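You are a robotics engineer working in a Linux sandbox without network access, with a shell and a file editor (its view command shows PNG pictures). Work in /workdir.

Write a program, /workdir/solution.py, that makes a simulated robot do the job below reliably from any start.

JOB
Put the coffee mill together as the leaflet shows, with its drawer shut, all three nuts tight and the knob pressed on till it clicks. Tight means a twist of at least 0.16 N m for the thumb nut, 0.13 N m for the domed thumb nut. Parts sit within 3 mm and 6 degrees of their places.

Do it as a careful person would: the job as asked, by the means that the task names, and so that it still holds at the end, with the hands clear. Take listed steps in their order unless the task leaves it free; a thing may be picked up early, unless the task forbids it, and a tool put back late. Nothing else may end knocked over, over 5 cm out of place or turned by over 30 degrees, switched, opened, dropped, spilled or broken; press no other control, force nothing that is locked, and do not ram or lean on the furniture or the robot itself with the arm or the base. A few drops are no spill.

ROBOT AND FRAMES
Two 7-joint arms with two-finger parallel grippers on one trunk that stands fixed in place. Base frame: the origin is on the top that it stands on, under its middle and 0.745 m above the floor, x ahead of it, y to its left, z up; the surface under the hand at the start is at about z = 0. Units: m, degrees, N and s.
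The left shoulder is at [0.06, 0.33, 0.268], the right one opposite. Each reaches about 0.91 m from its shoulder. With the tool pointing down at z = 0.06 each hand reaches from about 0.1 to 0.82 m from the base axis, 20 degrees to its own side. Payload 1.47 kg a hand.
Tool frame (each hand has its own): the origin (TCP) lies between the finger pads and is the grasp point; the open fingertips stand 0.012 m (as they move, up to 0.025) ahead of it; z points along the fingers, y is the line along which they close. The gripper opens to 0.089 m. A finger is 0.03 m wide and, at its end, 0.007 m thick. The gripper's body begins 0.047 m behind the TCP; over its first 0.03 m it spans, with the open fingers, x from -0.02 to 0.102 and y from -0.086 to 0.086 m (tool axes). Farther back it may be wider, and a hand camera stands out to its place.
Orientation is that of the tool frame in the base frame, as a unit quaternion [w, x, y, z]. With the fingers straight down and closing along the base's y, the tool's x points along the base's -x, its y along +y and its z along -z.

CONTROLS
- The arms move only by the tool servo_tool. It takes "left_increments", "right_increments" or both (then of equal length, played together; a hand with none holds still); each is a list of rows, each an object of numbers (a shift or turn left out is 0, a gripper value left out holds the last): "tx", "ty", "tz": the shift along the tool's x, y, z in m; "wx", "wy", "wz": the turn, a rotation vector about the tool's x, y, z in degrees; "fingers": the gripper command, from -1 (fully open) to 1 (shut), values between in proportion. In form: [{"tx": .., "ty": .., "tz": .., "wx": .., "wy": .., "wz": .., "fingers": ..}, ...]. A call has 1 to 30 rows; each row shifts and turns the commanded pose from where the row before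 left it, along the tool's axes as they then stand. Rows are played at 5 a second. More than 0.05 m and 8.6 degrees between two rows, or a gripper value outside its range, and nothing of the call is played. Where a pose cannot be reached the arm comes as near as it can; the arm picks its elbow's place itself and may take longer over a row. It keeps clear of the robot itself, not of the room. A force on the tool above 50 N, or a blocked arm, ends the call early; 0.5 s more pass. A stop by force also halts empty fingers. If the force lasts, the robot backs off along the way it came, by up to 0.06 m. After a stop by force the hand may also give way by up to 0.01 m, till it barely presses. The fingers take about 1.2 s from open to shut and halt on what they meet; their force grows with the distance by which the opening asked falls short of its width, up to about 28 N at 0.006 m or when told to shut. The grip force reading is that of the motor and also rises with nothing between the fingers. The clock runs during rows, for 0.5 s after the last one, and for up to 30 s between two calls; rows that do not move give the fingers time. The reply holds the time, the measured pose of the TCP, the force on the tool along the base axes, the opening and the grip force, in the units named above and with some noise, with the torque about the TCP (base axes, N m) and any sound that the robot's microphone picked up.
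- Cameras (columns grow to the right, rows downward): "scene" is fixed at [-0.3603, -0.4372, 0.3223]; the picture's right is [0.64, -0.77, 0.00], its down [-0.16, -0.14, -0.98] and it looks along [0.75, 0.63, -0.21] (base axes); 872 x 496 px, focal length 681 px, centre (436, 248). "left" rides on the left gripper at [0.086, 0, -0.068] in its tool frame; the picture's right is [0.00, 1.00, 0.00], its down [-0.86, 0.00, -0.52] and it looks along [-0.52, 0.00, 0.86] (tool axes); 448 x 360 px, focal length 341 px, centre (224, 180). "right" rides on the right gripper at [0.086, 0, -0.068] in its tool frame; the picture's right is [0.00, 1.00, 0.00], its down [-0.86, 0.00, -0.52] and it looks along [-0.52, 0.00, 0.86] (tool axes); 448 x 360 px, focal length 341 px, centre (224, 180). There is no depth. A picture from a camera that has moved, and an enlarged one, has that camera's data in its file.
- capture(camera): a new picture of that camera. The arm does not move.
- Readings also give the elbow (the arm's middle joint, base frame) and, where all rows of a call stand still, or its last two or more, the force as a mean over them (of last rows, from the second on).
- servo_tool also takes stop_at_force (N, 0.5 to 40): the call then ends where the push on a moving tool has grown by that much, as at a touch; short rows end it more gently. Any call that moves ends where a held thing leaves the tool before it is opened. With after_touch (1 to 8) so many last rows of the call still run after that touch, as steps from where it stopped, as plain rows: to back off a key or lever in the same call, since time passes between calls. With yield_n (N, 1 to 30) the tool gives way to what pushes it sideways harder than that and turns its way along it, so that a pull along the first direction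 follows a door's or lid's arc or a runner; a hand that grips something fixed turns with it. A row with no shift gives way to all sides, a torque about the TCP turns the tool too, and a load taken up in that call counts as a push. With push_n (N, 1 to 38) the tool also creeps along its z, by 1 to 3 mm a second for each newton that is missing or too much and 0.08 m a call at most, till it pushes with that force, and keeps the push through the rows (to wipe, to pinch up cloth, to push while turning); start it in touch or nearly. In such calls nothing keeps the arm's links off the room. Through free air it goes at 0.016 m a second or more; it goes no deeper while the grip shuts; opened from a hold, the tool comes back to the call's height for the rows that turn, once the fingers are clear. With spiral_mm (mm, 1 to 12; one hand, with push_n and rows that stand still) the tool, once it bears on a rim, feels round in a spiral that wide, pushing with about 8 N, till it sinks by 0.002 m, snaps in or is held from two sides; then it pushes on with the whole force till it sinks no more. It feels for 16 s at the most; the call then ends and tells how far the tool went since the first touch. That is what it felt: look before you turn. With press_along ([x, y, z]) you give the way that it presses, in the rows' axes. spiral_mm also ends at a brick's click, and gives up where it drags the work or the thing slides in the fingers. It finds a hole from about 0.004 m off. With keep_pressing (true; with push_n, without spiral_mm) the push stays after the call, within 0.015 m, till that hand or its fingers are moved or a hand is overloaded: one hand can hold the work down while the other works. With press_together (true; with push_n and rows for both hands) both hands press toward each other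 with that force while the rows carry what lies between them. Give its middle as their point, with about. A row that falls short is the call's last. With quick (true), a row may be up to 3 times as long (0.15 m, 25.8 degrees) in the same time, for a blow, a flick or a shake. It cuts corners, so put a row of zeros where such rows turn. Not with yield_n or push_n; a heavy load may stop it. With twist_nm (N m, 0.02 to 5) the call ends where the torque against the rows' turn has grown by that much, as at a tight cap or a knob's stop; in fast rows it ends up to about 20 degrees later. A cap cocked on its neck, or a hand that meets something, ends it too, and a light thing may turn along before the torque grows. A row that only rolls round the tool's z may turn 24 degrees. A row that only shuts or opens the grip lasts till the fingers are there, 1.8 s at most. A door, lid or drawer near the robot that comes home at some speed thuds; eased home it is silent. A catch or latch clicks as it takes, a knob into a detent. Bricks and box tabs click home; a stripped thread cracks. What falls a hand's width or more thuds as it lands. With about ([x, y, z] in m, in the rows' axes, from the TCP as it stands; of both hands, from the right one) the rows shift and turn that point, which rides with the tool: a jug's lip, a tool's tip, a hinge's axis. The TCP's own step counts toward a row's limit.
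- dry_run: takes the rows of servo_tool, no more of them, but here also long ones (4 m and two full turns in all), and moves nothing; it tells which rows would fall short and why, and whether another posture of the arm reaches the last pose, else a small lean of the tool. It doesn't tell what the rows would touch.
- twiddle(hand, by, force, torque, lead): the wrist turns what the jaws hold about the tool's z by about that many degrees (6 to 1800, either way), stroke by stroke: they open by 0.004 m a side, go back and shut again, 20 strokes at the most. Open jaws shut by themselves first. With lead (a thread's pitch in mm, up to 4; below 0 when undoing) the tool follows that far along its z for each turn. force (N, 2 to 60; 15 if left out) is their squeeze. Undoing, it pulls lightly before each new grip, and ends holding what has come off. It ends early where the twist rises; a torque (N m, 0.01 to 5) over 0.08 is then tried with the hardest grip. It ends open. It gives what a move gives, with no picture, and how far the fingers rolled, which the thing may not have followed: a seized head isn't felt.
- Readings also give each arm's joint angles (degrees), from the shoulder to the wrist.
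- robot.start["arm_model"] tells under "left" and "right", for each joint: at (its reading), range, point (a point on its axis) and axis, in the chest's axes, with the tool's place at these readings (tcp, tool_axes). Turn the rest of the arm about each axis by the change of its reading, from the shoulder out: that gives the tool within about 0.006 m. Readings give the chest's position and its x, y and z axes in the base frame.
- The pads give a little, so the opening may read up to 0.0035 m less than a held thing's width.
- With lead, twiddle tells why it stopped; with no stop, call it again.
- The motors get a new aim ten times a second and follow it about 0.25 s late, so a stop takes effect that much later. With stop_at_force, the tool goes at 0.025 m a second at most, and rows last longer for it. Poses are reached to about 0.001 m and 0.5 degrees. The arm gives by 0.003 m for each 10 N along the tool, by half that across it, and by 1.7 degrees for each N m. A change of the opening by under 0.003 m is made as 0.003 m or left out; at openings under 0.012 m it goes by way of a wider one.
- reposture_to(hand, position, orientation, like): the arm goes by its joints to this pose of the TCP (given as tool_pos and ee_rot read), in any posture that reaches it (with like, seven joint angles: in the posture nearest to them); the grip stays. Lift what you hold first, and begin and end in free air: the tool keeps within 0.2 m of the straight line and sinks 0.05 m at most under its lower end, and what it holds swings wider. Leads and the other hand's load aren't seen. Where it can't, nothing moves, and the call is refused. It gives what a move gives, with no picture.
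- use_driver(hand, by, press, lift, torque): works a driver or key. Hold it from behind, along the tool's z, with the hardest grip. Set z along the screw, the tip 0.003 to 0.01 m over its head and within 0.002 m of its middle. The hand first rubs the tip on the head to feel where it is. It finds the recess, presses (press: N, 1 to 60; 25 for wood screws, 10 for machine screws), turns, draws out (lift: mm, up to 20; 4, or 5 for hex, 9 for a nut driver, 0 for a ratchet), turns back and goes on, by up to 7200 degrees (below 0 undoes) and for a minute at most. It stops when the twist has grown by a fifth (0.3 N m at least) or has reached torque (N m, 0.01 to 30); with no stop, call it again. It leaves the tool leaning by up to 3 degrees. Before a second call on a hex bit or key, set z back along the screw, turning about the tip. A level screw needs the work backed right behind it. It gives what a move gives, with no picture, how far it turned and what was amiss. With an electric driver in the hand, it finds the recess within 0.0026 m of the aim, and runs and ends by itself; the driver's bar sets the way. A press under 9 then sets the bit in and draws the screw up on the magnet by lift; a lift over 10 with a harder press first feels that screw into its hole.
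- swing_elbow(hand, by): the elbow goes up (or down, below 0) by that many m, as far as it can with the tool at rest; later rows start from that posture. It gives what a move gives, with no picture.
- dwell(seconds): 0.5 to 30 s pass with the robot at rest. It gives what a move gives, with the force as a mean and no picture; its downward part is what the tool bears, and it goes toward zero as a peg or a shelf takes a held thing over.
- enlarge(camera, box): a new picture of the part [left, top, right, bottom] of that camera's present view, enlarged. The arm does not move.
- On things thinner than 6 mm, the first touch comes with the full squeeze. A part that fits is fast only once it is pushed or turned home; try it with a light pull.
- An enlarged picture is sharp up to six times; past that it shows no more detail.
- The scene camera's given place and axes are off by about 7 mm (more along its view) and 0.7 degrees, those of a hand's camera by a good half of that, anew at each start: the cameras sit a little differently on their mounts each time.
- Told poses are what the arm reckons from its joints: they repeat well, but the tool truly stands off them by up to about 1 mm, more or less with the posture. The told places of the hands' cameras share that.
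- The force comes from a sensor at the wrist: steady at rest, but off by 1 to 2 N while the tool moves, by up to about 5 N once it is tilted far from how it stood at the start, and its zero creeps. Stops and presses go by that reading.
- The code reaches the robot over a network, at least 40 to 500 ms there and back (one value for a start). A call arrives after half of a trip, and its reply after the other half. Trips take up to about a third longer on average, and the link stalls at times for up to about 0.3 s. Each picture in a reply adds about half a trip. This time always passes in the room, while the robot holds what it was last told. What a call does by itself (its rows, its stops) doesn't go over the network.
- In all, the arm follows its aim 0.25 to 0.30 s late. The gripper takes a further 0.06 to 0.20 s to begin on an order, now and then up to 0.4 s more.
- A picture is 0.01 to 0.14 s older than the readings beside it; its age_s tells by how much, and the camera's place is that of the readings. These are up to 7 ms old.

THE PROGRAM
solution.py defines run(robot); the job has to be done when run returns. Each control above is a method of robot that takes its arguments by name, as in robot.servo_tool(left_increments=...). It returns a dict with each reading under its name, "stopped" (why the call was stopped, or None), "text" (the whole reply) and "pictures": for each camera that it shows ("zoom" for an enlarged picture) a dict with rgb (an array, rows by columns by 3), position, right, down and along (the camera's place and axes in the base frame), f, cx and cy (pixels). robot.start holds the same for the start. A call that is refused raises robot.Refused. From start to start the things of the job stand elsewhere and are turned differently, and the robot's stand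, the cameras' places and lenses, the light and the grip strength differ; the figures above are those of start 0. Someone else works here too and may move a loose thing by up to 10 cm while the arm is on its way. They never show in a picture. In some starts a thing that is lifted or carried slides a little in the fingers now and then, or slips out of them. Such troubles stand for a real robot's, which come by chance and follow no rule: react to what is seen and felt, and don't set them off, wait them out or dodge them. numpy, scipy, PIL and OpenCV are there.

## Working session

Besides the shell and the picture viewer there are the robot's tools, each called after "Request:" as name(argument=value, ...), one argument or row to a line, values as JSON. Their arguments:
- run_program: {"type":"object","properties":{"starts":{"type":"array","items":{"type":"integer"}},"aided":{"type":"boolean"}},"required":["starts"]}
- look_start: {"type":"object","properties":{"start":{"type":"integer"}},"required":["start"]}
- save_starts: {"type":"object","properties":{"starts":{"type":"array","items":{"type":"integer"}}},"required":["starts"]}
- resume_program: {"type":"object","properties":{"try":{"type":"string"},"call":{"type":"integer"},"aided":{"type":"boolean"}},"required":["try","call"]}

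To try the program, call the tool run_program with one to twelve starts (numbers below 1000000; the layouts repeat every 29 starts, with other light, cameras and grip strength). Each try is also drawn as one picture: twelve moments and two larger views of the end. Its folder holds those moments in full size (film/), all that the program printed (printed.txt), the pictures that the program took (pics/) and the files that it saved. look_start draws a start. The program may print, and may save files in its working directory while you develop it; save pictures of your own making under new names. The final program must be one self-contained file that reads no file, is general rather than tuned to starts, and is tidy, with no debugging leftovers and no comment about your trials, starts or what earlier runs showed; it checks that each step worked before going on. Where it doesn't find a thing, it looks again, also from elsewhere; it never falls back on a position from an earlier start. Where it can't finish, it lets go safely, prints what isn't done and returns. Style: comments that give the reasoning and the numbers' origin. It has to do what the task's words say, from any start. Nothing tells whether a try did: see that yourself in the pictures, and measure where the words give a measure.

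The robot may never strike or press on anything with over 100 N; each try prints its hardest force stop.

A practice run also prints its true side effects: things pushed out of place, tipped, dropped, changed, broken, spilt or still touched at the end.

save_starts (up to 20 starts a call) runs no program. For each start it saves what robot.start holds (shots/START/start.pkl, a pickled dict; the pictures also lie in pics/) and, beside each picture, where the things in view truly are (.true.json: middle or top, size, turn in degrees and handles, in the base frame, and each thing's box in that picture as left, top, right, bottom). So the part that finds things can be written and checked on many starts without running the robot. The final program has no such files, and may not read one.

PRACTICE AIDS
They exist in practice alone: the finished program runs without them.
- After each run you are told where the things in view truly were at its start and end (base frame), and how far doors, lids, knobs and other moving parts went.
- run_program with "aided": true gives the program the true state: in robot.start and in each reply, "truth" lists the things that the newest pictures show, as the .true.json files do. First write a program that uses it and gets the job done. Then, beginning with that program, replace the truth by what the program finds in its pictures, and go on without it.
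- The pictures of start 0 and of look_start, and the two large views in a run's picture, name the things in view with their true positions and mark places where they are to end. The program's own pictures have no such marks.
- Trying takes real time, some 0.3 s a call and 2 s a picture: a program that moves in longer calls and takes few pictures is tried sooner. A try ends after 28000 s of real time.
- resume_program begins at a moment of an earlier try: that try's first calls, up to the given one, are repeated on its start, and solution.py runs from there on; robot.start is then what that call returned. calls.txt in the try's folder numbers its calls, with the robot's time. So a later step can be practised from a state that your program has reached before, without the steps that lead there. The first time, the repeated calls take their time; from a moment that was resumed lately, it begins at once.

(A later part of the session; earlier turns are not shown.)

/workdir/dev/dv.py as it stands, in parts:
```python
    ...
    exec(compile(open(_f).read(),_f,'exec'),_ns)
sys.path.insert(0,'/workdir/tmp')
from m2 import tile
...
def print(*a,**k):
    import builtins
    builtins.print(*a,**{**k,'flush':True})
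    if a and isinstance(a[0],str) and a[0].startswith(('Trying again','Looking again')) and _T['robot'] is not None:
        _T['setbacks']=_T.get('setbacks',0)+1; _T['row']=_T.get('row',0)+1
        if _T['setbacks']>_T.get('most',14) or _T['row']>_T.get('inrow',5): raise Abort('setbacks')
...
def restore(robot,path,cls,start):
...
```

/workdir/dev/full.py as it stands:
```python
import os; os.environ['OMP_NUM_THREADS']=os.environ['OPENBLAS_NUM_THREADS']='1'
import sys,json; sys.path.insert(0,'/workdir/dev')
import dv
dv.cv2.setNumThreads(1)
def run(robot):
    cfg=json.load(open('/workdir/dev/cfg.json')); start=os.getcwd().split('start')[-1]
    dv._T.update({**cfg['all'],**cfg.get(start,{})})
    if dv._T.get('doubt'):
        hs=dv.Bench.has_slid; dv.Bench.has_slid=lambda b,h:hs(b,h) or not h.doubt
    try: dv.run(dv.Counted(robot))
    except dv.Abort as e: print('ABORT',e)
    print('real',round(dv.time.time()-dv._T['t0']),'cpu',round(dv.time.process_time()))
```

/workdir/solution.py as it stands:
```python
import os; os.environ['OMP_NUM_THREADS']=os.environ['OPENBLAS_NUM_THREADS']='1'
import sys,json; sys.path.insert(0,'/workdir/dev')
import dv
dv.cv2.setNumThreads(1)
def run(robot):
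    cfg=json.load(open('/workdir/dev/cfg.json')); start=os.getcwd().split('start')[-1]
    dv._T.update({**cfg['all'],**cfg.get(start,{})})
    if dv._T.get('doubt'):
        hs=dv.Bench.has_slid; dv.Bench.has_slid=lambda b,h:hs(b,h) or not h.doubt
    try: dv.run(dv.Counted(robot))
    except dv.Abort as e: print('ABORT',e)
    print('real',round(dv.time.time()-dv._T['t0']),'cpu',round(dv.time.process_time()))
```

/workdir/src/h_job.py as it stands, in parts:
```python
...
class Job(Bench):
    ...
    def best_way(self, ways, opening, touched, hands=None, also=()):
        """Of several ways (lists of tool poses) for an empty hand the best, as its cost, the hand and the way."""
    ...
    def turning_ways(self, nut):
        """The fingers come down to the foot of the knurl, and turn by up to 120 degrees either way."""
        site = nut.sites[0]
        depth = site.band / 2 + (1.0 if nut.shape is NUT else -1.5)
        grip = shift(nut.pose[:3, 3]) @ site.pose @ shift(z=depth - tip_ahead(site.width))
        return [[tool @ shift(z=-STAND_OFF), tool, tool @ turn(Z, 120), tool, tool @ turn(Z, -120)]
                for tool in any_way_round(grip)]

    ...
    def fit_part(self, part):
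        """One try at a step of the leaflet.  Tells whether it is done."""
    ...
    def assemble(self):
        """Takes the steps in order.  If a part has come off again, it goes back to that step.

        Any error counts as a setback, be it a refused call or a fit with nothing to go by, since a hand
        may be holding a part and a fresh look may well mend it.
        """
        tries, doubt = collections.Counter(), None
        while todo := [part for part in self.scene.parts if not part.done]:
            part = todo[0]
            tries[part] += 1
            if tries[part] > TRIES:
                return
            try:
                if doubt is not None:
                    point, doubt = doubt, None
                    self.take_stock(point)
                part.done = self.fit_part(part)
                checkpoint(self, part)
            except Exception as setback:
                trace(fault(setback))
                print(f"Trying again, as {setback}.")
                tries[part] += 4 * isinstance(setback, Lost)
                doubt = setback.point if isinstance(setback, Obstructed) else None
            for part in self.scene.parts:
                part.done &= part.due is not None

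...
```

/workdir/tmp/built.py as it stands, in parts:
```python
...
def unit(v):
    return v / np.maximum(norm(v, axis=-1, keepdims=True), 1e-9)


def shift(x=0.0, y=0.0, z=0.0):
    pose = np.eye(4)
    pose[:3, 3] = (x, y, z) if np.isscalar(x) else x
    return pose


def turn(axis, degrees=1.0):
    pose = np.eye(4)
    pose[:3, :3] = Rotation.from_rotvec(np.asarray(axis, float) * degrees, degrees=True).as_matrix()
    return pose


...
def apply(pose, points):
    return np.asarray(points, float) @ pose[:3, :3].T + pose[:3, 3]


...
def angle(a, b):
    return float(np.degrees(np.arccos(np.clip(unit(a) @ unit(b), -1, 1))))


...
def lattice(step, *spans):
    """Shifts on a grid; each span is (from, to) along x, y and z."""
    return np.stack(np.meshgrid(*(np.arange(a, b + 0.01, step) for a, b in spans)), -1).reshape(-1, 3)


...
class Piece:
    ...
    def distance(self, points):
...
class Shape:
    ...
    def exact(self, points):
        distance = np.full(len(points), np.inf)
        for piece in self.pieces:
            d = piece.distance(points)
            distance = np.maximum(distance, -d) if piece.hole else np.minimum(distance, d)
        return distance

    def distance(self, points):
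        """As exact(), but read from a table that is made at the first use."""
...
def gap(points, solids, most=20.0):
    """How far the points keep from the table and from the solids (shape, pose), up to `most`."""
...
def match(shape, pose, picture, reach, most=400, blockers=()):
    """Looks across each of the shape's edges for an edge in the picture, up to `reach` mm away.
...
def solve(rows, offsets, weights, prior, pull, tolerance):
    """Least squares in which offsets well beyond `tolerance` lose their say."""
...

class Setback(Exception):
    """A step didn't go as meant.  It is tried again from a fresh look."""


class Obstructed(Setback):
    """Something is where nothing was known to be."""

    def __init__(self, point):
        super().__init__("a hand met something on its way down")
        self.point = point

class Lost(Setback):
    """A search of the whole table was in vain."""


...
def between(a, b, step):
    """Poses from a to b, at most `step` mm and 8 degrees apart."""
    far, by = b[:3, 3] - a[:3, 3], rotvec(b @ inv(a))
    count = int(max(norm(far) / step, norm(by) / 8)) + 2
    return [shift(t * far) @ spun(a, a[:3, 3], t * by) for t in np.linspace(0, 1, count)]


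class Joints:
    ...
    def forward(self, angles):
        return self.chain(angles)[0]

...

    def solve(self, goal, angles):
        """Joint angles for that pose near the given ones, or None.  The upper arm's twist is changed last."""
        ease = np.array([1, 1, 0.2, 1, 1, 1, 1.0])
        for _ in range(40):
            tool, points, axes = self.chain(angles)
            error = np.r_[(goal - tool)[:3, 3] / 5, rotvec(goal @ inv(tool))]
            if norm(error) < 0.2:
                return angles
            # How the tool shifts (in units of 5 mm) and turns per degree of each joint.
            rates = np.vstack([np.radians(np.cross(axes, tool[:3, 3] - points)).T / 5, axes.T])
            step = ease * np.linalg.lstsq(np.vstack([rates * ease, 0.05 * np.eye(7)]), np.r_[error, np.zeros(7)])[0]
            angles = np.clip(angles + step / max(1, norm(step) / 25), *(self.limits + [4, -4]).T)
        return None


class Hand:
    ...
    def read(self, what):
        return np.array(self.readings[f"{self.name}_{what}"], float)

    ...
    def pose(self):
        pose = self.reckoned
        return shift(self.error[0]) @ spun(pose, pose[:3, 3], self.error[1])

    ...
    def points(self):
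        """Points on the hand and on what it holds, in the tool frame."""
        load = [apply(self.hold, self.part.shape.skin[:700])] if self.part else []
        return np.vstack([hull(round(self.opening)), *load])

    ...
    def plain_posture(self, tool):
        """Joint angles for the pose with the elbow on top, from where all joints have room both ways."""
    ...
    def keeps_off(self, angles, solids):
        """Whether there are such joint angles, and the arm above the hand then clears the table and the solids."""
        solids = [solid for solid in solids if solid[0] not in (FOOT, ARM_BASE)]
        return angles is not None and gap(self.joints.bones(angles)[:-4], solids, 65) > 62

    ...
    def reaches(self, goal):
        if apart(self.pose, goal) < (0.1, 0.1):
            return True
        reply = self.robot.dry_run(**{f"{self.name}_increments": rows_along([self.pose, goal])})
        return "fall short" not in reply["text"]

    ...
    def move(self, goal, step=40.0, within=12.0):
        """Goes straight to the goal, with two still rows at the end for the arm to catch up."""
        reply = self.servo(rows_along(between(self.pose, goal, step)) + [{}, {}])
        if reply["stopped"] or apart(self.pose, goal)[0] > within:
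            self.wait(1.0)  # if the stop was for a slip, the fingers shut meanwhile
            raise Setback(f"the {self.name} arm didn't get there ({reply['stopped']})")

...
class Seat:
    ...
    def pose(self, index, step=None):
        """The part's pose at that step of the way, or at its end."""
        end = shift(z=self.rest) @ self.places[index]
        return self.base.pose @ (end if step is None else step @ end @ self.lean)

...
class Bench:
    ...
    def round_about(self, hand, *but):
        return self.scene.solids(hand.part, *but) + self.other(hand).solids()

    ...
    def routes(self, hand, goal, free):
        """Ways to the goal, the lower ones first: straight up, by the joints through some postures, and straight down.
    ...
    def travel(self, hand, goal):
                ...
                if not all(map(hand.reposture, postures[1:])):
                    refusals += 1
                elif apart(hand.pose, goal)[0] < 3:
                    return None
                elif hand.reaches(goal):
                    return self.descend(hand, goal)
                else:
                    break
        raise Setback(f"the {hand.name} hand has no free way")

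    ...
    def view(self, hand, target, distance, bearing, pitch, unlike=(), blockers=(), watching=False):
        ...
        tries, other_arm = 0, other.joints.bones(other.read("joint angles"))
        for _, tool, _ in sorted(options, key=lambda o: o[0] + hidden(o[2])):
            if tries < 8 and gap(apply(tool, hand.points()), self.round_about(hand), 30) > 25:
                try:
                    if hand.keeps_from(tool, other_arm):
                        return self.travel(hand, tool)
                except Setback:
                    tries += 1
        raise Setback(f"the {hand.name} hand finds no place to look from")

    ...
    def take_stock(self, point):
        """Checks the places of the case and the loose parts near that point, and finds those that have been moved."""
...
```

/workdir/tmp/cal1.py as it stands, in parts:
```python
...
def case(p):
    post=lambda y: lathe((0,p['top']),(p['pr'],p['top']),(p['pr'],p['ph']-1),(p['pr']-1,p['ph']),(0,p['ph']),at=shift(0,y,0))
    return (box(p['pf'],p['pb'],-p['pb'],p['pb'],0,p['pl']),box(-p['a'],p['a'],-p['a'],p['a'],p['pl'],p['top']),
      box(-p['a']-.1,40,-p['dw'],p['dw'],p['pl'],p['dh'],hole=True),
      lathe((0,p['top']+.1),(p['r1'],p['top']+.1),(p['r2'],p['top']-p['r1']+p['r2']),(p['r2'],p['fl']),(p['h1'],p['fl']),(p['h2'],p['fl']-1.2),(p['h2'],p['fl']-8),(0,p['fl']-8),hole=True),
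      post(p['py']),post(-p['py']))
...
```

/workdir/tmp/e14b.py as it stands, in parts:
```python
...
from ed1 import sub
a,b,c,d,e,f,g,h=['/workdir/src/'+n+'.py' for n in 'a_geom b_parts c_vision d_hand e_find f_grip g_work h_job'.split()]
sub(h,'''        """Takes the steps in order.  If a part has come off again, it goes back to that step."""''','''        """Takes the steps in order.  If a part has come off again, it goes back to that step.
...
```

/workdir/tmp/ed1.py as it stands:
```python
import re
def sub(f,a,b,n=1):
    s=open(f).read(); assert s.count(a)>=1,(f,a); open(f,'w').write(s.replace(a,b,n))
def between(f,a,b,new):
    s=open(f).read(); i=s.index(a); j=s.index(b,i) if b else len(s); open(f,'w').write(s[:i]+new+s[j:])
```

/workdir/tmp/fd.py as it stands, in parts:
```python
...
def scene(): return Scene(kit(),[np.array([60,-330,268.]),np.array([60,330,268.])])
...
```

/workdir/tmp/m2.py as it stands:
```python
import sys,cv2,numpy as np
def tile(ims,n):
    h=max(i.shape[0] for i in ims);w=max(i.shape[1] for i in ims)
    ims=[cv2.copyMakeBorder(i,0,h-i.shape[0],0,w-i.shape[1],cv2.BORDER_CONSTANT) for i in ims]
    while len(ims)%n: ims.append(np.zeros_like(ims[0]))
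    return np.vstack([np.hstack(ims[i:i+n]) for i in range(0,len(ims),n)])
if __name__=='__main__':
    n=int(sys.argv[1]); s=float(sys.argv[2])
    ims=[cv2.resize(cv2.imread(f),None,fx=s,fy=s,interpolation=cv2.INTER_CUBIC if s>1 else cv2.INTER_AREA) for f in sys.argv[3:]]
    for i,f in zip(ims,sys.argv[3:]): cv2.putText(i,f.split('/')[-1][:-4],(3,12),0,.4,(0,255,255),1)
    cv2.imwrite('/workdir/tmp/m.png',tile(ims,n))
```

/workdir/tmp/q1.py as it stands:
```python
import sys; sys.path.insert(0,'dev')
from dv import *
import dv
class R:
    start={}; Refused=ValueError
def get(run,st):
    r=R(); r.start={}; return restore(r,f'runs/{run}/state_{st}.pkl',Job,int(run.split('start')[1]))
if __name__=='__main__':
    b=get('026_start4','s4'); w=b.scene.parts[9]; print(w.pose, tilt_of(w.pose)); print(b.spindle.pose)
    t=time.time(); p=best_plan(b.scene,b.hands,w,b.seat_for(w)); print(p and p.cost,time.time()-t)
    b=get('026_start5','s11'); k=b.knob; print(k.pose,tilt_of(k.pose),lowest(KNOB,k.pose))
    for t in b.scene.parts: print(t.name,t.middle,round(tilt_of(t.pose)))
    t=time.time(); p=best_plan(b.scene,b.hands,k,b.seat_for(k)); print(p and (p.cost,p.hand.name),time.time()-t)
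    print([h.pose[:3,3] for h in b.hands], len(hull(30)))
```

```bash
cd /workdir && cat > tmp/nw1.py <<'EOF'
import sys; sys.path.insert(0,'/workdir/dev')
import dv,re,ast
from dv import *
class R:
    start={}; Refused=Exception
    def dry_run(s,**k): return {'text':'ok'}
r=R(); b=restore(r,'/workdir/runs/037_start125/state_s5.pkl',Job,125)
l=[l for l in open('/workdir/runs/037_start125/log.txt') if l.startswith('#766 ')][0]
for part in l.split(' | '):
    m=re.match(r'((?:left|right)_[a-z_ ]+): (.*)',part)
    if m: b.hands[0].readings[m.group(1)]=ast.literal_eval(m.group(2).strip())
n=b.nuts[1]; n.due=shift(0,55,130); n.pose=b.scene.case.pose@n.due
hand=b.hands[0]; print(hand.joints.limits.T, hand.pose[:3,3])
cost,h,way=b.best_way(b.turning_ways(b.nuts[0]),36.2,[b.nuts[0]]); print(cost,h.name,way[0][:3,3])
goal=way[0] if h is hand else hand.parking
print(hand.joints.solve(hand.pose,hand.read('joint angles')),hand.plain_posture(goal))
pts,sol=hand.points(),b.round_about(hand); nm=lambda s:[k for k,v in vars(dv).items() if v is s][:1] or 'heap'
def worst(T): return min((round(float(gap(apply(T,pts)+500*Z,[(s,shift(z=500)@p)])),1),str(nm(s))) for s,p in sol),round(apply(T,pts)[:,2].min(),1)
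for up,post in b.routes(hand,goal,lambda p:True):
    over=hand.joints.forward(post[-1])
    ac=np.vstack([np.linspace(a,c,int(norm(c-a)/4)+2) for a,c in zip(post,post[1:])])
    print('   ',round(up[2,3]),len(post),post[0].round(),post[-1].round(),'up',min(map(worst,between(hand.pose,up,18))),'across',min(worst(hand.joints.forward(q)) for q in ac),'down',min(map(worst,between(over,goal,18))),all(hand.keeps_off(q,sol) for q in ac[1:-1]))
EOF
python3 tmp/nw1.py
```

```text
[[-175. -116. -175.   -3. -175.  -95. -175.]
 [ 175.  118.  175.  181.  175.  178.  175.]] [347.81 145.44 202.33]
0.1272281295024904 left [347.62  35.26 204.03]
None [ -24.78  -37.83   -0.    133.22    0.01   84.59 -134.77]
```

```bash
cd /workdir && grep -A24 FAULT runs/037_start117/printed.txt | tail -9 | cut -c1-160; n=$(grep -n "crank slipped" runs/037_start140/printed.txt | cut -d: -f1); sed -n "$((n-6)),$((n+62))p" runs/037_start140/printed.txt | sed "s/\[('case.*)\]//" | cut -c1-190
```

```text
  File "/workdir/src/g_work.py", line 299, in measure_case
    trace("case", round(sure, 2), (pose - scene.case.pose)[:3, 3], rotvec(pose @ inv(scene.case.pose))[2], show=(pictures, [(CASE, pose)]))
    ~~~~~^^^^^^^^^^^^^^^^^^^^^^^^^^^^^^^^^^^^^^^^^^^^^^^^^^^^^^^^^^^^^^^^^^^^^^^^^^^^^^^^^^^^^^^^^^^^^^^^^^^^^^^^^^^^^^^^^^^^^^^^^^^^^^^^^^
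  File "/workdir/dev/dv.py", line 94, in trace
    ims=[overlay(p,show[1],1,most=350) for p in show[0]]; cv2.imwrite(f"v{_T['n']}.jpg",tile(ims,len(ims)))
         ~~~~~~~^^^^^^^^^^^^^^^^^^^^^^
  File "/workdir/dev/dv.py", line 17, in overlay
    im[b,a]=(0,255,0)
    ~~^^^^^
#1092 to seat crank 2.0 tilt 0 
#1092 plan crank right 2.0 tilt 0 grip [29.   0.  28.8] 14 
#1105 before pick 0.74 [-0.3  0.1  0.1] 0.0 [v113]
#1113 gripped False 12.0 11.6 [-0.6 -1.3  0.3] 
#1114 in hand 0.77 [ 0.1 -0.1 -0.3] [ 0.1 -1.5  0.4] [v114]
#1118  
Trying again, as the crank slipped out of the fingers.
#1130 case 0.82 [ 0.1  0.2 -0.2] -0.55 [v115]
#1135 on mill crank [305.7 -25.5 188.7] 0.02 [v116]
#1140 on mill crank [338.6 147.9 117. ] 0.0 [v117]
#1145 on mill crank [459.4  88.4 184.5] 0.04 [v118]
#1150 on mill crank [470.   38.8 125.3] 0.0 [v119]
#1156 candidate crank [308. -24.] (0, 0) 0.75 
#1163 square [ 0.2 -0.2 -0. ] [(4, 0.67), (4, 0.67), (4, 0.67), (4, 0.67), (54, 0.49), (60, 0.48), (89, 0.68), (90, 0.69), (0, 0.69)] [v120]
#1163 to seat crank 6.5 tilt 15 
#1163 plan crank left 6.5 tilt 12 grip [48.   0.  31.4] 14 
#1172 before pick 0.69 [ 1.   0.  -0.5] 4.9 [v121]
#1177 gripped False 12.0 11.6 [-0.3 -0.8  2.3] 
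#1178 in hand 0.76 [-0.5  0.1 -0.3] [0.5 0.8 0.2] [v122]
#1186 in hand 0.71 [-0.6  0.   0.1] [ 0.  -0.7  0.1] [v123]
#1198 case 0.82 [-0.1 -0.  -0.6] 0.0 [v124]
#1198 base spindle 0.62 [0.4 0.2 0.2] -0.0 [ 0.3  0.  52.9] [v125]
#1206 in hand 0.58 [-0.3  0.   0. ] [ 0.   0.2 -0. ] [v126]
#1207  
Trying again, as the crank has slid in the fingers.
#1207 to seat crank 1.4 tilt 15 
#1220  
Trying again, as the right hand finds no place to look from.
#1220 to seat crank 3.4 tilt 15 
#1264 watched 0.69 [-0.7  0.9  3.4] [ 0.3  5.4 -0.6] [v127]
#1265 in hand 0.67 [ 0.2 -0.6  0.8] [-0.1 -0.3  0.5] [v128]
#1265 case 0.8 [-0.9  0.2  0.5] 0.26 [v129]
#1265 base spindle 0.61 [-0.3  0.2  0. ] -0.0 [ 0.   0.2 52.9] [v130]
#1274 in hand 0.69 [-0.2 -0.1  0.3] [ 0.  -0.1 -0. ] [v131]
#1275 fed True [0.3 0.2 0.1] 
#1287 case 0.83 [ 0.7 -0.1 -0.3] -0.2 [v132]
#1287 inspect crank [0.64, 0.64] [ 0.  -0.1 -1.3] 2.8  [v133]
=== saved s10 at call 1288  t=1997.5 cpu=188
real 2624 MB 437
#1288 setting down [ 436.  -209.8   20.4] 90.0 7.16 
#1288 plan domed nut right 1.6 tilt 0 grip [-18.4   0.   16. ] 8 
#1301 before pick 0.79 [-0.2 -0.2  0.3] 90.0 [v134]
#1309 gripped False 21.2 21.2 [-0.4 -0.6  0.7] 
#1310 in hand 0.91 [-0.4  0.1  0. ] [ 0.  -0.9  0.4] [v135]
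#1326 fed True [ 0.  -0.  -0.2] 
#1333 set down domed nut 0.83 [-0.4  0.3  0.9] 90 [v136]
#1333 to seat domed nut 4.5 tilt 30 
#1333 plan domed nut left 4.5 tilt 60 grip [-18.6   0.   18.3] 14 
#1348 before pick 0.87 [ 0.8 -1.   0.5] 90.0 [v137]
#1353 gripped False 0.0 21.2 [-0.9 -0.6  5.5] 
#1355  
Trying again, as the grip on the domed nut failed.
#1355 to seat domed nut 5.0 tilt 30 
#1355 plan domed nut right 5.0 tilt 60 grip [-18.6   0.   18.3] 14 
#1370 before pick 0.4 [-1.5 10.5  1.1] 90.0 [v138]
#1370  
Trying again, as the domed nut isn't where it was.
#1381 candidate domed nut [ 432. -192.] (0, 180) 0.87 
#1381 to seat domed nut 4.5 tilt 30 
#1381 plan domed nut left 4.5 tilt 60 grip [-18.6   0.   18.3] 14 
#1396 before pick 0.78 [ 2.  -1.1  0.6] 90.0 [v139]
#1404 gripped False 21.2 21.2 [0.  0.1 0.5] 
#1405 in hand 0.89 [ 0.   0.3 -0.5] [-0.   0.6  0.2] [v140]
#1410 in hand 0.89 [ 0.1 -0.  -0.2] [-0.  -0.9  0. ] [v141]
#1422 case 0.84 [-0.2  0.2 -0.3] 0.02 [v142]
#1422 base spindle 0.38 [ 0.4 -0.   0.1] 0.0 [ 0.5  0.2 53. ] [v143]
#1426 in hand 0.88 [ 0.1 -0.  -0.3] [-0. -1.  0.] [v144]
#1427 in hand 0.89 [ 0.1 -0.  -0.3] [-0. -1.  0.] [v145]
#1428 fed True [ 0.3  0.7 -0.7] 
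```

```bash
cd /workdir && grep -n "Obstructed\|joints.solve\|\.solve(" src/*.py dev/mock.py | cut -c1-170; grep -n "def ease\|remedy" src/*.py
```

```text
src/c_vision.py:165:        step = np.linalg.solve(rows.T @ (rows * w[:, None]) + prior, rows.T @ (w * offsets) + pull)
src/d_hand.py:12:class Obstructed(Setback):
src/d_hand.py:188:            angles = self.joints.solve(tool, np.array(guess, float))
src/g_work.py:51:            first, last = hand.joints.solve(up, hand.read("joint angles")), hand.plain_posture(over)
src/g_work.py:98:            raise Obstructed(goal[:3, 3])
src/g_work.py:167:                if hand.keeps_off(hand.joints.solve(goal, angles), solids) and gap(way, solids) > 6:
src/h_job.py:559:                doubt = setback.point if isinstance(setback, Obstructed) else None
dev/mock.py:28:                q2=s.H[k].joints.solve(P,q)
```

```bash
cd /workdir && cat > tmp/e14c.py <<'EOF'
import sys; sys.path.insert(0,'/workdir/tmp')
from ed1 import sub,between
a,b,c,d,e,f,g,h=['/workdir/src/'+n+'.py' for n in 'a_geom b_parts c_vision d_hand e_find f_grip g_work h_job'.split()]
between(d,'class Setback(Exception):','class Lost(Setback):','''class Setback(Exception):
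    """A step didn't go as meant.  It is tried again from a fresh look, after the remedy if there is one."""

    def __init__(self, why, remedy=None):
        super().__init__(why)
        self.remedy = remedy


''')
sub(d,'''    def solve(self, goal, angles):
        """Joint angles for that pose near the given ones, or None.  The upper arm's twist is changed last."""
''','''    def solve(self, goal, angles, margin=4):
        """Joint angles for that pose, near the given ones and `margin` from their ends, or None.

        The upper arm's twist is changed last.
        """
''')
sub(d,'''*(self.limits + [4, -4]).T)''','''*(self.limits + [margin, -margin]).T)''')
sub(g,'''            first, last = hand.joints.solve(up, hand.read("joint angles")), hand.plain_posture(over)
''','''            # The robot has said that it gets up there, so a joint at its end is made up for by the others.
            first, last = hand.joints.solve(up, hand.read("joint angles"), margin=-30), hand.plain_posture(over)
''')
sub(g,'''hand.joints.solve(goal, angles), solids) and gap(way''','''hand.joints.solve(goal, angles, 1), solids) and gap(way''')
sub(g,'''            raise Obstructed(goal[:3, 3])
''','''            raise Setback("a hand met something on its way down", lambda: self.take_stock(goal[:3, 3]))

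    def ease(self, hand):
        """Moves a hand that is stuck a little toward an easier pose, from where other ways open up."""
        start, angles, points, solids = hand.pose, hand.read("joint angles"), hand.points(), self.round_about(hand)
        need = min(5, gap(apply(start, points), solids)) - 1
        steps = itertools.product((0, -40, 40), (0, -40, 40), (25, 0), (0, -40, 40))
        goals = [shift(x, y, z) @ start @ turn(Z, roll) for x, y, z, roll in steps if x or y or z or roll]
        for goal in sorted(goals, key=hand.strain):
            way = np.vstack([apply(pose, points) for pose in between(start, goal, 10)])
            if gap(way, solids) > need and hand.keeps_off(hand.joints.solve(goal, angles, 0), solids):
                if hand.reaches(goal):
                    return hand.move(goal, 15.0)
        return None
''')
sub(g,'''        raise Setback(f"the {hand.name} hand has no free way")''','''        raise Setback(f"the {hand.name} hand has no free way", lambda: self.ease(hand))''')
sub(g,'''        raise Setback(f"the {hand.name} hand finds no place to look from")''','''        # Where a part is to be watched, it is the hand that holds it which has to offer it otherwise.
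        raise Setback(f"the {hand.name} hand finds no place to look from", lambda: self.ease(other if watching else hand))''')
sub(g,'''        # Where a part is to be watched, it is the hand that holds it which has to offer it otherwise.
        raise Setback(f"the {hand.name} hand finds no place to look from", lambda: self.ease(other if watching else hand))''','''        raise Setback(f"the {hand.name} hand finds no place to look from", lambda: self.ease(hand))''')
sub(h,'''        tries, doubt = collections.Counter(), None''','''        tries, remedy = collections.Counter(), None''')
sub(h,'''                if doubt is not None:
                    point, doubt = doubt, None
                    self.take_stock(point)
                part.done = self.fit_part(part)
''','''                if remedy:
                    remedy()
                remedy = None
                part.done = self.fit_part(part)
''')
sub(h,'''                doubt = setback.point if isinstance(setback, Obstructed) else None
''','''                remedy = getattr(setback, "remedy", None)
''')
sub('/workdir/dev/dv.py','''            im[b,a]=(0,255,0)
''','''            a,b=min(max(a,1),im.shape[1]-1),min(max(b,0),im.shape[0]-1); im[b,a]=(0,255,0)
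''')
EOF
python3 tmp/e14c.py && python3 dev/lint.py x && python3 tmp/nw1.py | head -8 | cut -c1-260; cat dev/lint.py | head -30; md5sum solution.py dev/full.py
```

```text
2719 lines
[[-175. -116. -175.   -3. -175.  -95. -175.]
 [ 175.  118.  175.  181.  175.  178.  175.]] [347.81 145.44 202.33]
0.1272281295024904 left [347.62  35.26 204.03]
None [ -24.78  -37.83   -0.    133.22    0.01   84.59 -134.77]
    202 2 [ 94.  22. -41.  98.  16.  66. 173.] [ -25.  -38.   -0.  133.    0.   85. -135.] up ((20.0, "['ARM_BASE']"), np.float64(178.0)) across ((20.0, "['ARM_BASE']"), np.float64(178.0)) down ((20.0, "['ARM_BASE']"), np.float64(305.7)) True
    232 2 [ 93.  21. -41.  95.  15.  70. 174.] [ -25.  -38.   -0.  133.    0.   85. -135.] up ((20.0, "['ARM_BASE']"), np.float64(178.0)) across ((20.0, "['ARM_BASE']"), np.float64(208.0)) down ((20.0, "['ARM_BASE']"), np.float64(305.7)) True
    267 2 [ 93.  20. -41.  90.  14.  75. 175.] [ -25.  -38.   -0.  133.    0.   85. -135.] up ((20.0, "['ARM_BASE']"), np.float64(178.0)) across ((20.0, "['ARM_BASE']"), np.float64(242.9)) down ((20.0, "['ARM_BASE']"), np.float64(305.7)) True
    312 2 [ 92.  20. -41.  83.  13.  82. 175.] [ -25.  -38.   -0.  133.    0.   85. -135.] up ((20.0, "['ARM_BASE']"), np.float64(178.0)) across ((20.0, "['ARM_BASE']"), np.float64(288.0)) down ((20.0, "['ARM_BASE']"), np.float64(305.7)) True
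"""undefined globals, unused definitions, unknown attributes, long lines"""
import ast,builtins,dis,sys,types,re,subprocess
subprocess.run(['python3','/workdir/dev/build.py','/workdir/tmp/built.py'])
s=open('/workdir/tmp/built.py').read(); ns={}; code=compile(s,'built','exec'); exec(code,ns)
def walk(c):
    yield c
    for k in c.co_consts:
        if isinstance(k,types.CodeType): yield from walk(k)
for c in walk(code):
    for i in dis.get_instructions(c):
        if i.opname=='LOAD_GLOBAL' and i.argval not in ns and not hasattr(builtins,i.argval): print('undefined',i.argval,c.co_name)
t=ast.parse(s)
for n in ast.walk(t):
    names=[n.name] if isinstance(n,(ast.FunctionDef,ast.ClassDef)) else []
    if isinstance(n,ast.Assign) and n in t.body: names=[x.id for tg in n.targets for x in ast.walk(tg) if isinstance(x,ast.Name)]
    for nm in names:
        if not nm.startswith('__') and len(re.findall(r'\b'+nm+r'\b',s))<2: print('unused',nm)
    if isinstance(n,ast.FunctionDef):
        st={x.id for x in ast.walk(n) if isinstance(x,ast.Name) and isinstance(x.ctx,ast.Store)}|{a.arg for a in n.args.args}
        ld={x.id for x in ast.walk(n) if isinstance(x,ast.Name) and isinstance(x.ctx,ast.Load)}
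        for v in st-ld-{'_','self'}: print('unused local',n.name,v)
defs={n.name for n in ast.walk(t) if isinstance(n,ast.FunctionDef)}|{n.attr for n in ast.walk(t) if isinstance(n,ast.Attribute) and isinstance(n.ctx,ast.Store)}|{x.id for n in ast.walk(t) if isinstance(n,ast.ClassDef) for a in n.body if isinstance(a,ast.Assign) for x in a.targets}
for n in ast.walk(t):
    if isinstance(n,ast.Attribute) and isinstance(n.value,ast.Name) and n.value.id in('self','hand','scene','part','seat','holder') and n.attr not in defs: print('attr?',n.value.id,n.attr,n.lineno)
if len(sys.argv)>1:
    for i,l in enumerate(s.split('\n')):
        if len(l)>120: print('long',i+1,len(l))
af59b6ac2500fa968e603bb70d7ae5f1  solution.py
af59b6ac2500fa968e603bb70d7ae5f1  dev/full.pyTraceback (most recent call last):
  File "/workdir/tmp/nw1.py", line 22, in <module>
    print('   ',round(up[2,3]),len(post),post[0].round(),post[-1].round(),'up',min(map(worst,between(hand.pose,up,18))),'across',min(worst(hand.joints.forward(q)) for q in ac),'down',min(map(worst,between(over,goal,18))),all(hand.keeps_off(q,sol) for q in ac[1:-1]))
    ~~~~~^^^^^^^^^^^^^^^^^^^^^^^^^^^^^^^^^^^^^^^^^^^^^^^^^^^^^^^^^^^^^^^^^^^^^^^^^^^^^^^^^^^^^^^^^^^^^^^^^^^^^^^^^^^^^^^^^^^^^^^^^^^^^^^^^^^^^^^^^^^^^^^^^^^^^^^^^^^^^^^^^^^^^^^^^^^^^^^^^^^^^^^^^^^^^^^^^^^^^^^^^^^^^^^^^^^^^^^^^^^^^^^^^^^^^^^^^^^^^^^^^^^^^^^^^^^^^^^^^
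  File "/workdir/dev/dv.py", line 102, in print
    builtins.print(*a,**{**k,'flush':True})
    ~~~~~~~~~~~~~~^^^^^^^^^^^^^^^^^^^^^^^^^
BrokenPipeError: [Errno 32] Broken pipe
Exception ignored on flushing sys.stdout:
BrokenPipeError: [Errno 32] Broken pipe
```

```bash
cd /workdir && cat tmp/slips.py | head -30; python3 tmp/slips.py 2>&1 | tail -40 | cut -c1-220
```

```text
import re,glob
for d in sorted(glob.glob('/workdir/runs/0[23]*_start*')):
    try: P=open(d+'/printed.txt').read().split('\n'); L=open(d+'/log.txt').read().split('\n')
    except: continue
    log={int(m.group(1)):l for l in L if (m:=re.match(r'#(\d+) ',l))}
    ng=0
    for i,l in enumerate(P):
        if ' gripped ' in l: g=int(l.split()[0][1:]); ng+=1
        if ' plan ' in l: hand='left' if ' left ' in l else 'right'
        if 'slipped out' in l:
            val=lambda n,k:(m.group(1) if (m:=re.search(k+r': (\[.*?\]|[-0-9.]+)',log.get(n,''))) else None)
            t0=float(val(g,r'\| t')); w0=float(val(g,hand+'_gripper_width')); z0=eval(val(g,hand+'_tool_pos'))
            for n in range(g,g+80):
                w=val(n,hand+'_gripper_width')
                if w and float(w)<.5*w0:
                    z=eval(val(n,hand+'_tool_pos')); print(d[-12:],l[21:].split(' slipped')[0],'after',round(float(val(n,r'\| t'))-t0,1),'s  dz',round(1000*(z[2]-z0[2])),'dxy',round(1000*((z[0]-z0[0])**2+(z[1]-z0[1])**2)**.5),[ (log[k].split()[1][:5],(re.search(r'stopped=([^|]*)',log[k]) or [0,''])[1][:25]) for k in (n-1,n)],'thud' if any('thud' in log.get(k,'') for k in range(n-2,n+3)) else ''); break
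    if ng: print(d[-12:],'picks',ng)
s/026_start7 picks 13
/030_start29 spindle after 8.8 s  dz 84 dxy 417 [('servo', 'None '), ('repos', 'stopped (left hand): the ')] thud
/030_start29 picks 11
/030_start31 picks 4
/030_start32 picks 9
/030_start38 hopper after 3.8 s  dz 109 dxy 1 [('servo', 'None '), ('servo', 'stopped in row 4 (left ha')] 
/030_start38 picks 10
/031_start36 half lid after 1.9 s  dz 20 dxy 0 [('enlar', 'None '), ('servo', 'stopped in row 5 (right h')] 
/031_start36 picks 14
/031_start45 burr ring after 6.0 s  dz 146 dxy 68 [('servo', 'None '), ('repos', 'stopped (left hand): the ')] thud
/031_start45 half lid after 5.3 s  dz 94 dxy 42 [('servo', 'None '), ('repos', 'stopped (right hand): the')] thud
/031_start45 picks 15
/031_start46 picks 13
/031_start49 thumb nut after 4.0 s  dz 120 dxy 0 [('servo', 'None '), ('servo', 'stopped in row 7 (left ha')] 
/031_start49 knob after 4.1 s  dz 138 dxy 0 [('servo', 'None '), ('servo', 'stopped in row 7 (right h')] 
/031_start49 picks 16
/032_start41 picks 3
/032_start43 picks 15
/032_start56 picks 14
/032_start60 picks 9
/033_start55 picks 13
/033_start58 picks 15
/033_start70 picks 2
/033_start89 picks 16
/035_start44 picks 15
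/035_start64 drawer after 4.9 s  dz 76 dxy 31 [('servo', 'None '), ('repos', 'stopped (left hand): the ')] 
/035_start64 burr ring after 3.7 s  dz 32 dxy 83 [('servo', 'None '), ('repos', 'stopped (left hand): the ')] 
/035_start64 hopper after 5.8 s  dz 140 dxy 196 [('servo', 'None '), ('repos', 'stopped (left hand): the ')] 
/035_start64 half lid after 4.3 s  dz 185 dxy 0 [('dry_r', 'None '), ('servo', 'stopped in row 9 (right h')] thud
/035_start64 crank after 5.3 s  dz 146 dxy 74 [('servo', 'None '), ('repos', 'stopped (left hand): the ')] thud
/035_start64 picks 21
/035_start66 picks 14
/035_start99 burr ring after 5.1 s  dz 113 dxy 37 [('servo', 'None '), ('repos', 'stopped (left hand): the ')] thud
/035_start99 picks 16
037_start117 picks 14
037_start125 picks 7
037_start134 picks 14
037_start140 burr ring after 4.3 s  dz 86 dxy 0 [('dry_r', 'None '), ('servo', 'stopped in row 4 (left ha')] 
037_start140 crank after 6.8 s  dz 167 dxy 148 [('servo', 'None '), ('repos', 'stopped (right hand): the')] thud
037_start140 picks 18
```

```bash
cd /workdir; ls tmp/*.py | tr '\n' ' '
```

```text
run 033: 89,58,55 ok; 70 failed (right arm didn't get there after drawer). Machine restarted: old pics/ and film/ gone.
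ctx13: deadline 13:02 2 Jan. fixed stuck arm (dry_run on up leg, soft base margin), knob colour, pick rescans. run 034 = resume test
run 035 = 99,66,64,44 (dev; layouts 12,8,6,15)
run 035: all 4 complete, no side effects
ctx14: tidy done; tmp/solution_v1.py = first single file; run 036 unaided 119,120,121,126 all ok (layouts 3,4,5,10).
tmp/b1.py tmp/bare.py tmp/built.py tmp/c1.py tmp/cal1.py tmp/cal2.py tmp/cal3.py tmp/cm.py tmp/cm2.py tmp/cm3.py tmp/col.py tmp/d1.py tmp/d2.py tmp/d3.py tmp/d4.py tmp/d49.py tmp/d5.py tmp/d6.py tmp/dbg12.py tmp/drf.py tmp/drv1.py tmp/e.py tmp/e1.py tmp/e14.py tmp/e14b.py tmp/e14c.py tmp/ed1.py tmp/f1.py tmp/f2.py tmp/fd.py tmp/fd2.py tmp/fd3.py tmp/fl1.py tmp/fp.py tmp/kc.py tmp/lab.py tmp/lg.py tmp/m2.py tmp/mem.py tmp/mk7.py tmp/mont.py tmp/nw1.py tmp/parts1.py tmp/parts2.py tmp/patch.py tmp/pl.py tmp/pl2.py tmp/pl3.py tmp/pl4.py tmp/q1.py tmp/q10.py tmp/q11.py tmp/q2.py tmp/q3.py tmp/q4.py tmp/q5.py tmp/q6.py tmp/q7.py tmp/q8.py tmp/q9.py tmp/rect.py tmp/s1.py tmp/slips.py tmp/solution_v1.py tmp/t1.py tmp/t2.py tmp/t3.py tmp/t4.py tmp/t5.py tmp/t6.py tmp/t7.py tmp/t8.py tmp/t9.py tmp/tab.py tmp/w1.py 
```

```bash
cd /workdir && cat tmp/fl1.py | head -40; cat tmp/q2.py | head -30; cat > tmp/st1.py <<'EOF'
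import sys; sys.path.insert(0,'/workdir/dev')
from dv import *
def stable(shape,dens={}):
    P=lattice(1.0,*zip(shape.low,shape.high)); P=P[shape.exact(P)<0]
    solid=[p for p in shape.pieces if not p.hole]; near=np.argmin([p.distance(P) for p in solid],axis=0)
    w=np.array([dens.get(p.stuff,1) for p in solid])[near]; com=(P*w[:,None]).sum(0)/w.sum()
    H=ConvexHull(shape.points); V=shape.points[H.vertices]; rng=np.random.default_rng(0); out=[]
    for _ in range(300):
        d=unit(rng.normal(size=3))
        for step in np.geomspace(.03,.002,260):
            v=V[(V@d).argmax()]-com; d=unit(d-step*unit(v-(v@d)*d))
        out.append(d)
    groups=[]
    for d in out:
        k=d if shape.period else np.array([np.hypot(*d[:2]),0,d[2]])
        for g in groups:
            if angle(g[0],k)<10: g[1]+=1; break
        else: groups.append([k,1])
    return com,sorted(groups,key=lambda g:-g[1])
if __name__=='__main__':
  for n,s,dn in(('lid',LID,{}),('lid brass',LID,{'brass':10}),('crank',CRANK,{}),('hopper',HOPPER,{}),('drawer',DRAWER,{}),('bridge',BRIDGE,{}),('dome',DOME,{}),('knob',KNOB,{}),('nut',NUT,{}),('spindle',SPINDLE,{})):
    com,g=stable(s,dn); print(n,com.round(1),[(d.round(2).tolist(),round(angle(d,-Z)),round(c/3)) for d,c in g if c>3])
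EOF
python3 tmp/st1.py
```

```text
import os; os.environ['OMP_NUM_THREADS']=os.environ['OPENBLAS_NUM_THREADS']='1'
import sys; sys.path.insert(0,'tmp')
from q2 import *
k=int(sys.argv[1]); rng=np.random.default_rng(int(sys.argv[2]))
runs=[d.split('/')[1] for d in sorted(glob.glob('runs/0[23]*_start*/state_found.pkl')) if int(d.split('/')[1][:3])>=25]
MAN=[(0,0),(3,0),(6,0),(10,0),(15,0),(0,20),(0,15),(3,15)]
print(MAN)
for trial in range(int(sys.argv[3])):
    run=rng.choice(runs); b=upto(run,k); sc=b.scene; p=sc.parts[k]; home=p.middle
    while True:
        T=turn(Y,180); xy=home[:2]+rng.uniform(-60,60,2); T=shift(*(xy-apply(T,p.shape.middle)[:2]),-lowest(p.shape,T))@T
        P=apply(T,p.shape.skin); ins=max((bd.shape.exact(apply(inv(bd.pose),P*[1,1,0]+[0,0,5]))<0).mean() for bd in sc.boards if bd.shape is BOARD)
        T=shift(z=10*(ins>.9))@T
        if sc.is_bare(np.r_[xy,0]) and gap(apply(T,p.shape.skin)+Z,sc.solids(p))>.5: break
    p.pose=T; shape=p.shape; t0=time.process_time()
    def at(spot, pose, drop=0.0): return shift(spot + (drop - lowest(shape, pose)) * Z - apply(pose, shape.middle) * [1, 1, 0]) @ pose
    pl=b.planner(p); spots_=sc.free_spots(p,[]); table=Thing('t',None,np.eye(4)); out=[]
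    for drop,skew in MAN:
        places=[at(s,spin@turn(Y,90+skew),drop) for s in spots_ for spin in any_way_round(np.eye(4))]
        seat=Seat(table,places,[(0,0,35),(0,0,6)]); plan=pl.plan(seat)
        out.append('   -      ' if not plan else f"{plan.cost:4.1f} {angle((plan.start@plan.grip)[:3,2],-Z):2.0f}/{angle((seat.pose(plan.index)@plan.grip)[:3,2],-Z):2.0f}")
    print(run[4:].ljust(8),p.middle.round(),' | '.join(out),f'{time.process_time()-t0:.0f}s',flush=True)
import sys; sys.path.insert(0,'tmp')
from q1 import *
def upto(run,k):
    b=get(run,'found'); sc=b.scene
    for p in sc.parts:
        if p.shape is KNOB and abs(tilt_of(p.pose)-90)<25: p.pose=spun(p.pose,p.middle,swing(p.pose[:3,2],p.pose[:3,2]*[1,1,0]))
        p.pose=sc.rested(p.shape,p.pose)
    for p in sc.parts[:k]:
        if p.shape is DRAWER: p.due=shift(-CASE_HALF,0,PLINTH_TOP)
        elif p.shape is CRANK: p.due=inv(sc.case.pose)@b.crank_at(CRANK_HEADING)
        else:
            s=b.seat_for(p); p.due=inv(sc.case.pose)@s.base.pose@s.places[0]
        p.pose=sc.case.pose@p.due; p.done=True
    return b
def plot(b,f='tmp/m.png',extra=()):
    sc=b.scene; k=.9; im=np.full((int(760*k),int(1300*k),3),255,np.uint8)
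    def px(P): return np.c_[(700-P[:,1])*k,(700-P[:,0])*k].astype(int)
    for (u,v) in px(CELLS[~sc.bare]): cv2.circle(im,(u,v),2,(225,225,225),-1)
    for sh,po in sc.solids():
        if sh is WALL: continue
        if isinstance(sh,Heap):
            for u,v in px(sh.skin): cv2.circle(im,(u,v),1,(0,160,255),-1)
            continue
        for u,v in px(apply(po,sh.points)): cv2.circle(im,(u,v),0,(0,0,0),-1)
    for P in extra:
        for u,v in px(np.atleast_2d(P)): cv2.circle(im,(u,v),3,(0,0,255),-1)
    for x in range(0,700,100): cv2.putText(im,str(x),(2,int((700-x)*k)),0,.4,(255,0,0),1)
    for y in range(-500,700,100): cv2.putText(im,str(y),(int((700-y)*k),12),0,.4,(255,0,0),1)
    if f: cv2.imwrite(f,im)
    return im
lid [25.4  0.   7.2] [([0.0, 0.0, -1.0], 0, 40), ([0.75, -0.1, 0.66], 131, 19), ([-0.88, -0.0, 0.47], 118, 18), ([-1.0, -0.0, -0.02], 89, 9), ([0.74, 0.1, 0.66], 131, 3), ([-0.9, 0.0, -0.44], 64, 2), ([-0.69, -0.0, -0.72], 44, 2), ([-0.23, -0.0, -0.97], 13, 1), ([0.0, 0.0, 1.0], 180, 1)]
lid brass [26.   0.  12.9] [([-0.95, -0.0, 0.32], 108, 26), ([0.0, 0.0, -1.0], 0, 23), ([0.72, -0.17, 0.67], 132, 14), ([0.76, 0.0, 0.65], 131, 11), ([0.82, -0.0, -0.58], 55, 7), ([-1.0, -0.0, -0.02], 89, 6), ([-0.0, 0.0, 1.0], 180, 2), ([-0.41, 0.0, -0.91], 24, 2), ([-0.82, -0.05, 0.57], 125, 1), ([-0.61, 0.0, -0.79], 38, 1)]
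crank [36.4  0.   6.7] [([0.0, -0.0, -1.0], 0, 17), ([0.04, 1.0, 0.0], 90, 15), ([0.04, -1.0, -0.0], 90, 12), ([-0.13, -0.05, 0.99], 172, 10), ([0.03, -0.91, 0.42], 115, 7), ([0.03, 0.83, -0.55], 57, 4), ([0.0, 0.81, 0.58], 125, 4), ([-0.07, -0.51, 0.86], 149, 4), ([0.03, 0.91, 0.41], 114, 4), ([-0.01, -0.75, 0.66], 131, 3), ([-0.05, 0.6, 0.8], 143, 3), ([0.03, -0.93, -0.37], 68, 2), ([0.02, 0.46, -0.89], 27, 2), ([-0.12, 0.22, 0.97], 165, 2), ([0.03, -0.84, -0.55], 57, 2), ([-0.12, -0.25, 0.96], 164, 1), ([0.02, -0.6, -0.8], 37, 1), ([0.04, 0.98, -0.2], 79, 1), ([0.02, -0.37, -0.93], 22, 1), ([0.02, 0.61, -0.79], 37, 1)]
hopper [ 0.   0.  22.5] [([0.85, 0.0, -0.53], 58, 52), ([0.0, 0.0, 1.0], 180, 31), ([0.0, 0.0, -1.0], 0, 16)]
drawer [37.6 -0.3 14.1] [([-0.0, -0.0, -1.0], 0, 33), ([0.05, 0.0, 1.0], 177, 30), ([0.06, 1.0, 0.0], 90, 13), ([0.06, -1.0, 0.0], 90, 11), ([1.0, 0.0, -0.0], 90, 2), ([-0.84, -0.54, 0.0], 90, 2), ([-0.84, 0.54, 0.0], 90, 2)]
bridge [-0.  -0.   3.9] [([-0.17, -0.0, -0.99], 10, 22), ([-0.0, 0.0, 1.0], 180, 17), ([-1.0, 0.0, -0.0], 90, 8), ([-0.39, 0.0, 0.92], 157, 5), ([-0.83, -0.0, 0.56], 124, 4), ([1.0, -0.0, 0.0], 90, 4), ([-0.84, 0.0, -0.55], 57, 3), ([0.96, 0.0, -0.29], 73, 3), ([0.49, 0.0, 0.87], 151, 3), ([-0.71, -0.0, 0.71], 135, 3), ([0.83, -0.0, -0.56], 56, 3), ([0.75, 0.0, 0.67], 132, 3), ([-0.65, -0.0, -0.76], 41, 3), ([0.98, -0.0, 0.2], 102, 2), ([0.63, -0.0, -0.78], 39, 2), ([-0.47, 0.0, -0.88], 28, 2), ([0.22, -0.0, -0.98], 13, 2), ([-0.98, -0.0, 0.17], 100, 2), ([0.2, 0.0, 0.98], 169, 2), ([0.91, -0.0, 0.4], 114, 2), ([-0.98, -0.0, -0.2], 79, 2)]
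dome [0.1 0.1 8.5] [([1.0, 0.0, -0.0], 90, 47), ([0.86, 0.0, 0.51], 121, 33), ([0.0, 0.0, -1.0], 0, 17), ([0.0, 0.0, 1.0], 180, 3)]
knob [ 0.   0.  19.7] [([1.0, 0.0, 0.04], 92, 86), ([0.41, 0.0, 0.91], 156, 8), ([0.0, 0.0, -1.0], 0, 3), ([0.0, 0.0, 1.0], 180, 3)]
nut [-0.  -0.   8.1] [([1.0, 0.0, 0.0], 90, 38), ([0.0, 0.0, -1.0], 0, 32), ([0.0, 0.0, 1.0], 180, 29)]
spindle [ 0.   0.  34.3] [([0.99, 0.0, 0.13], 97, 100)]
```

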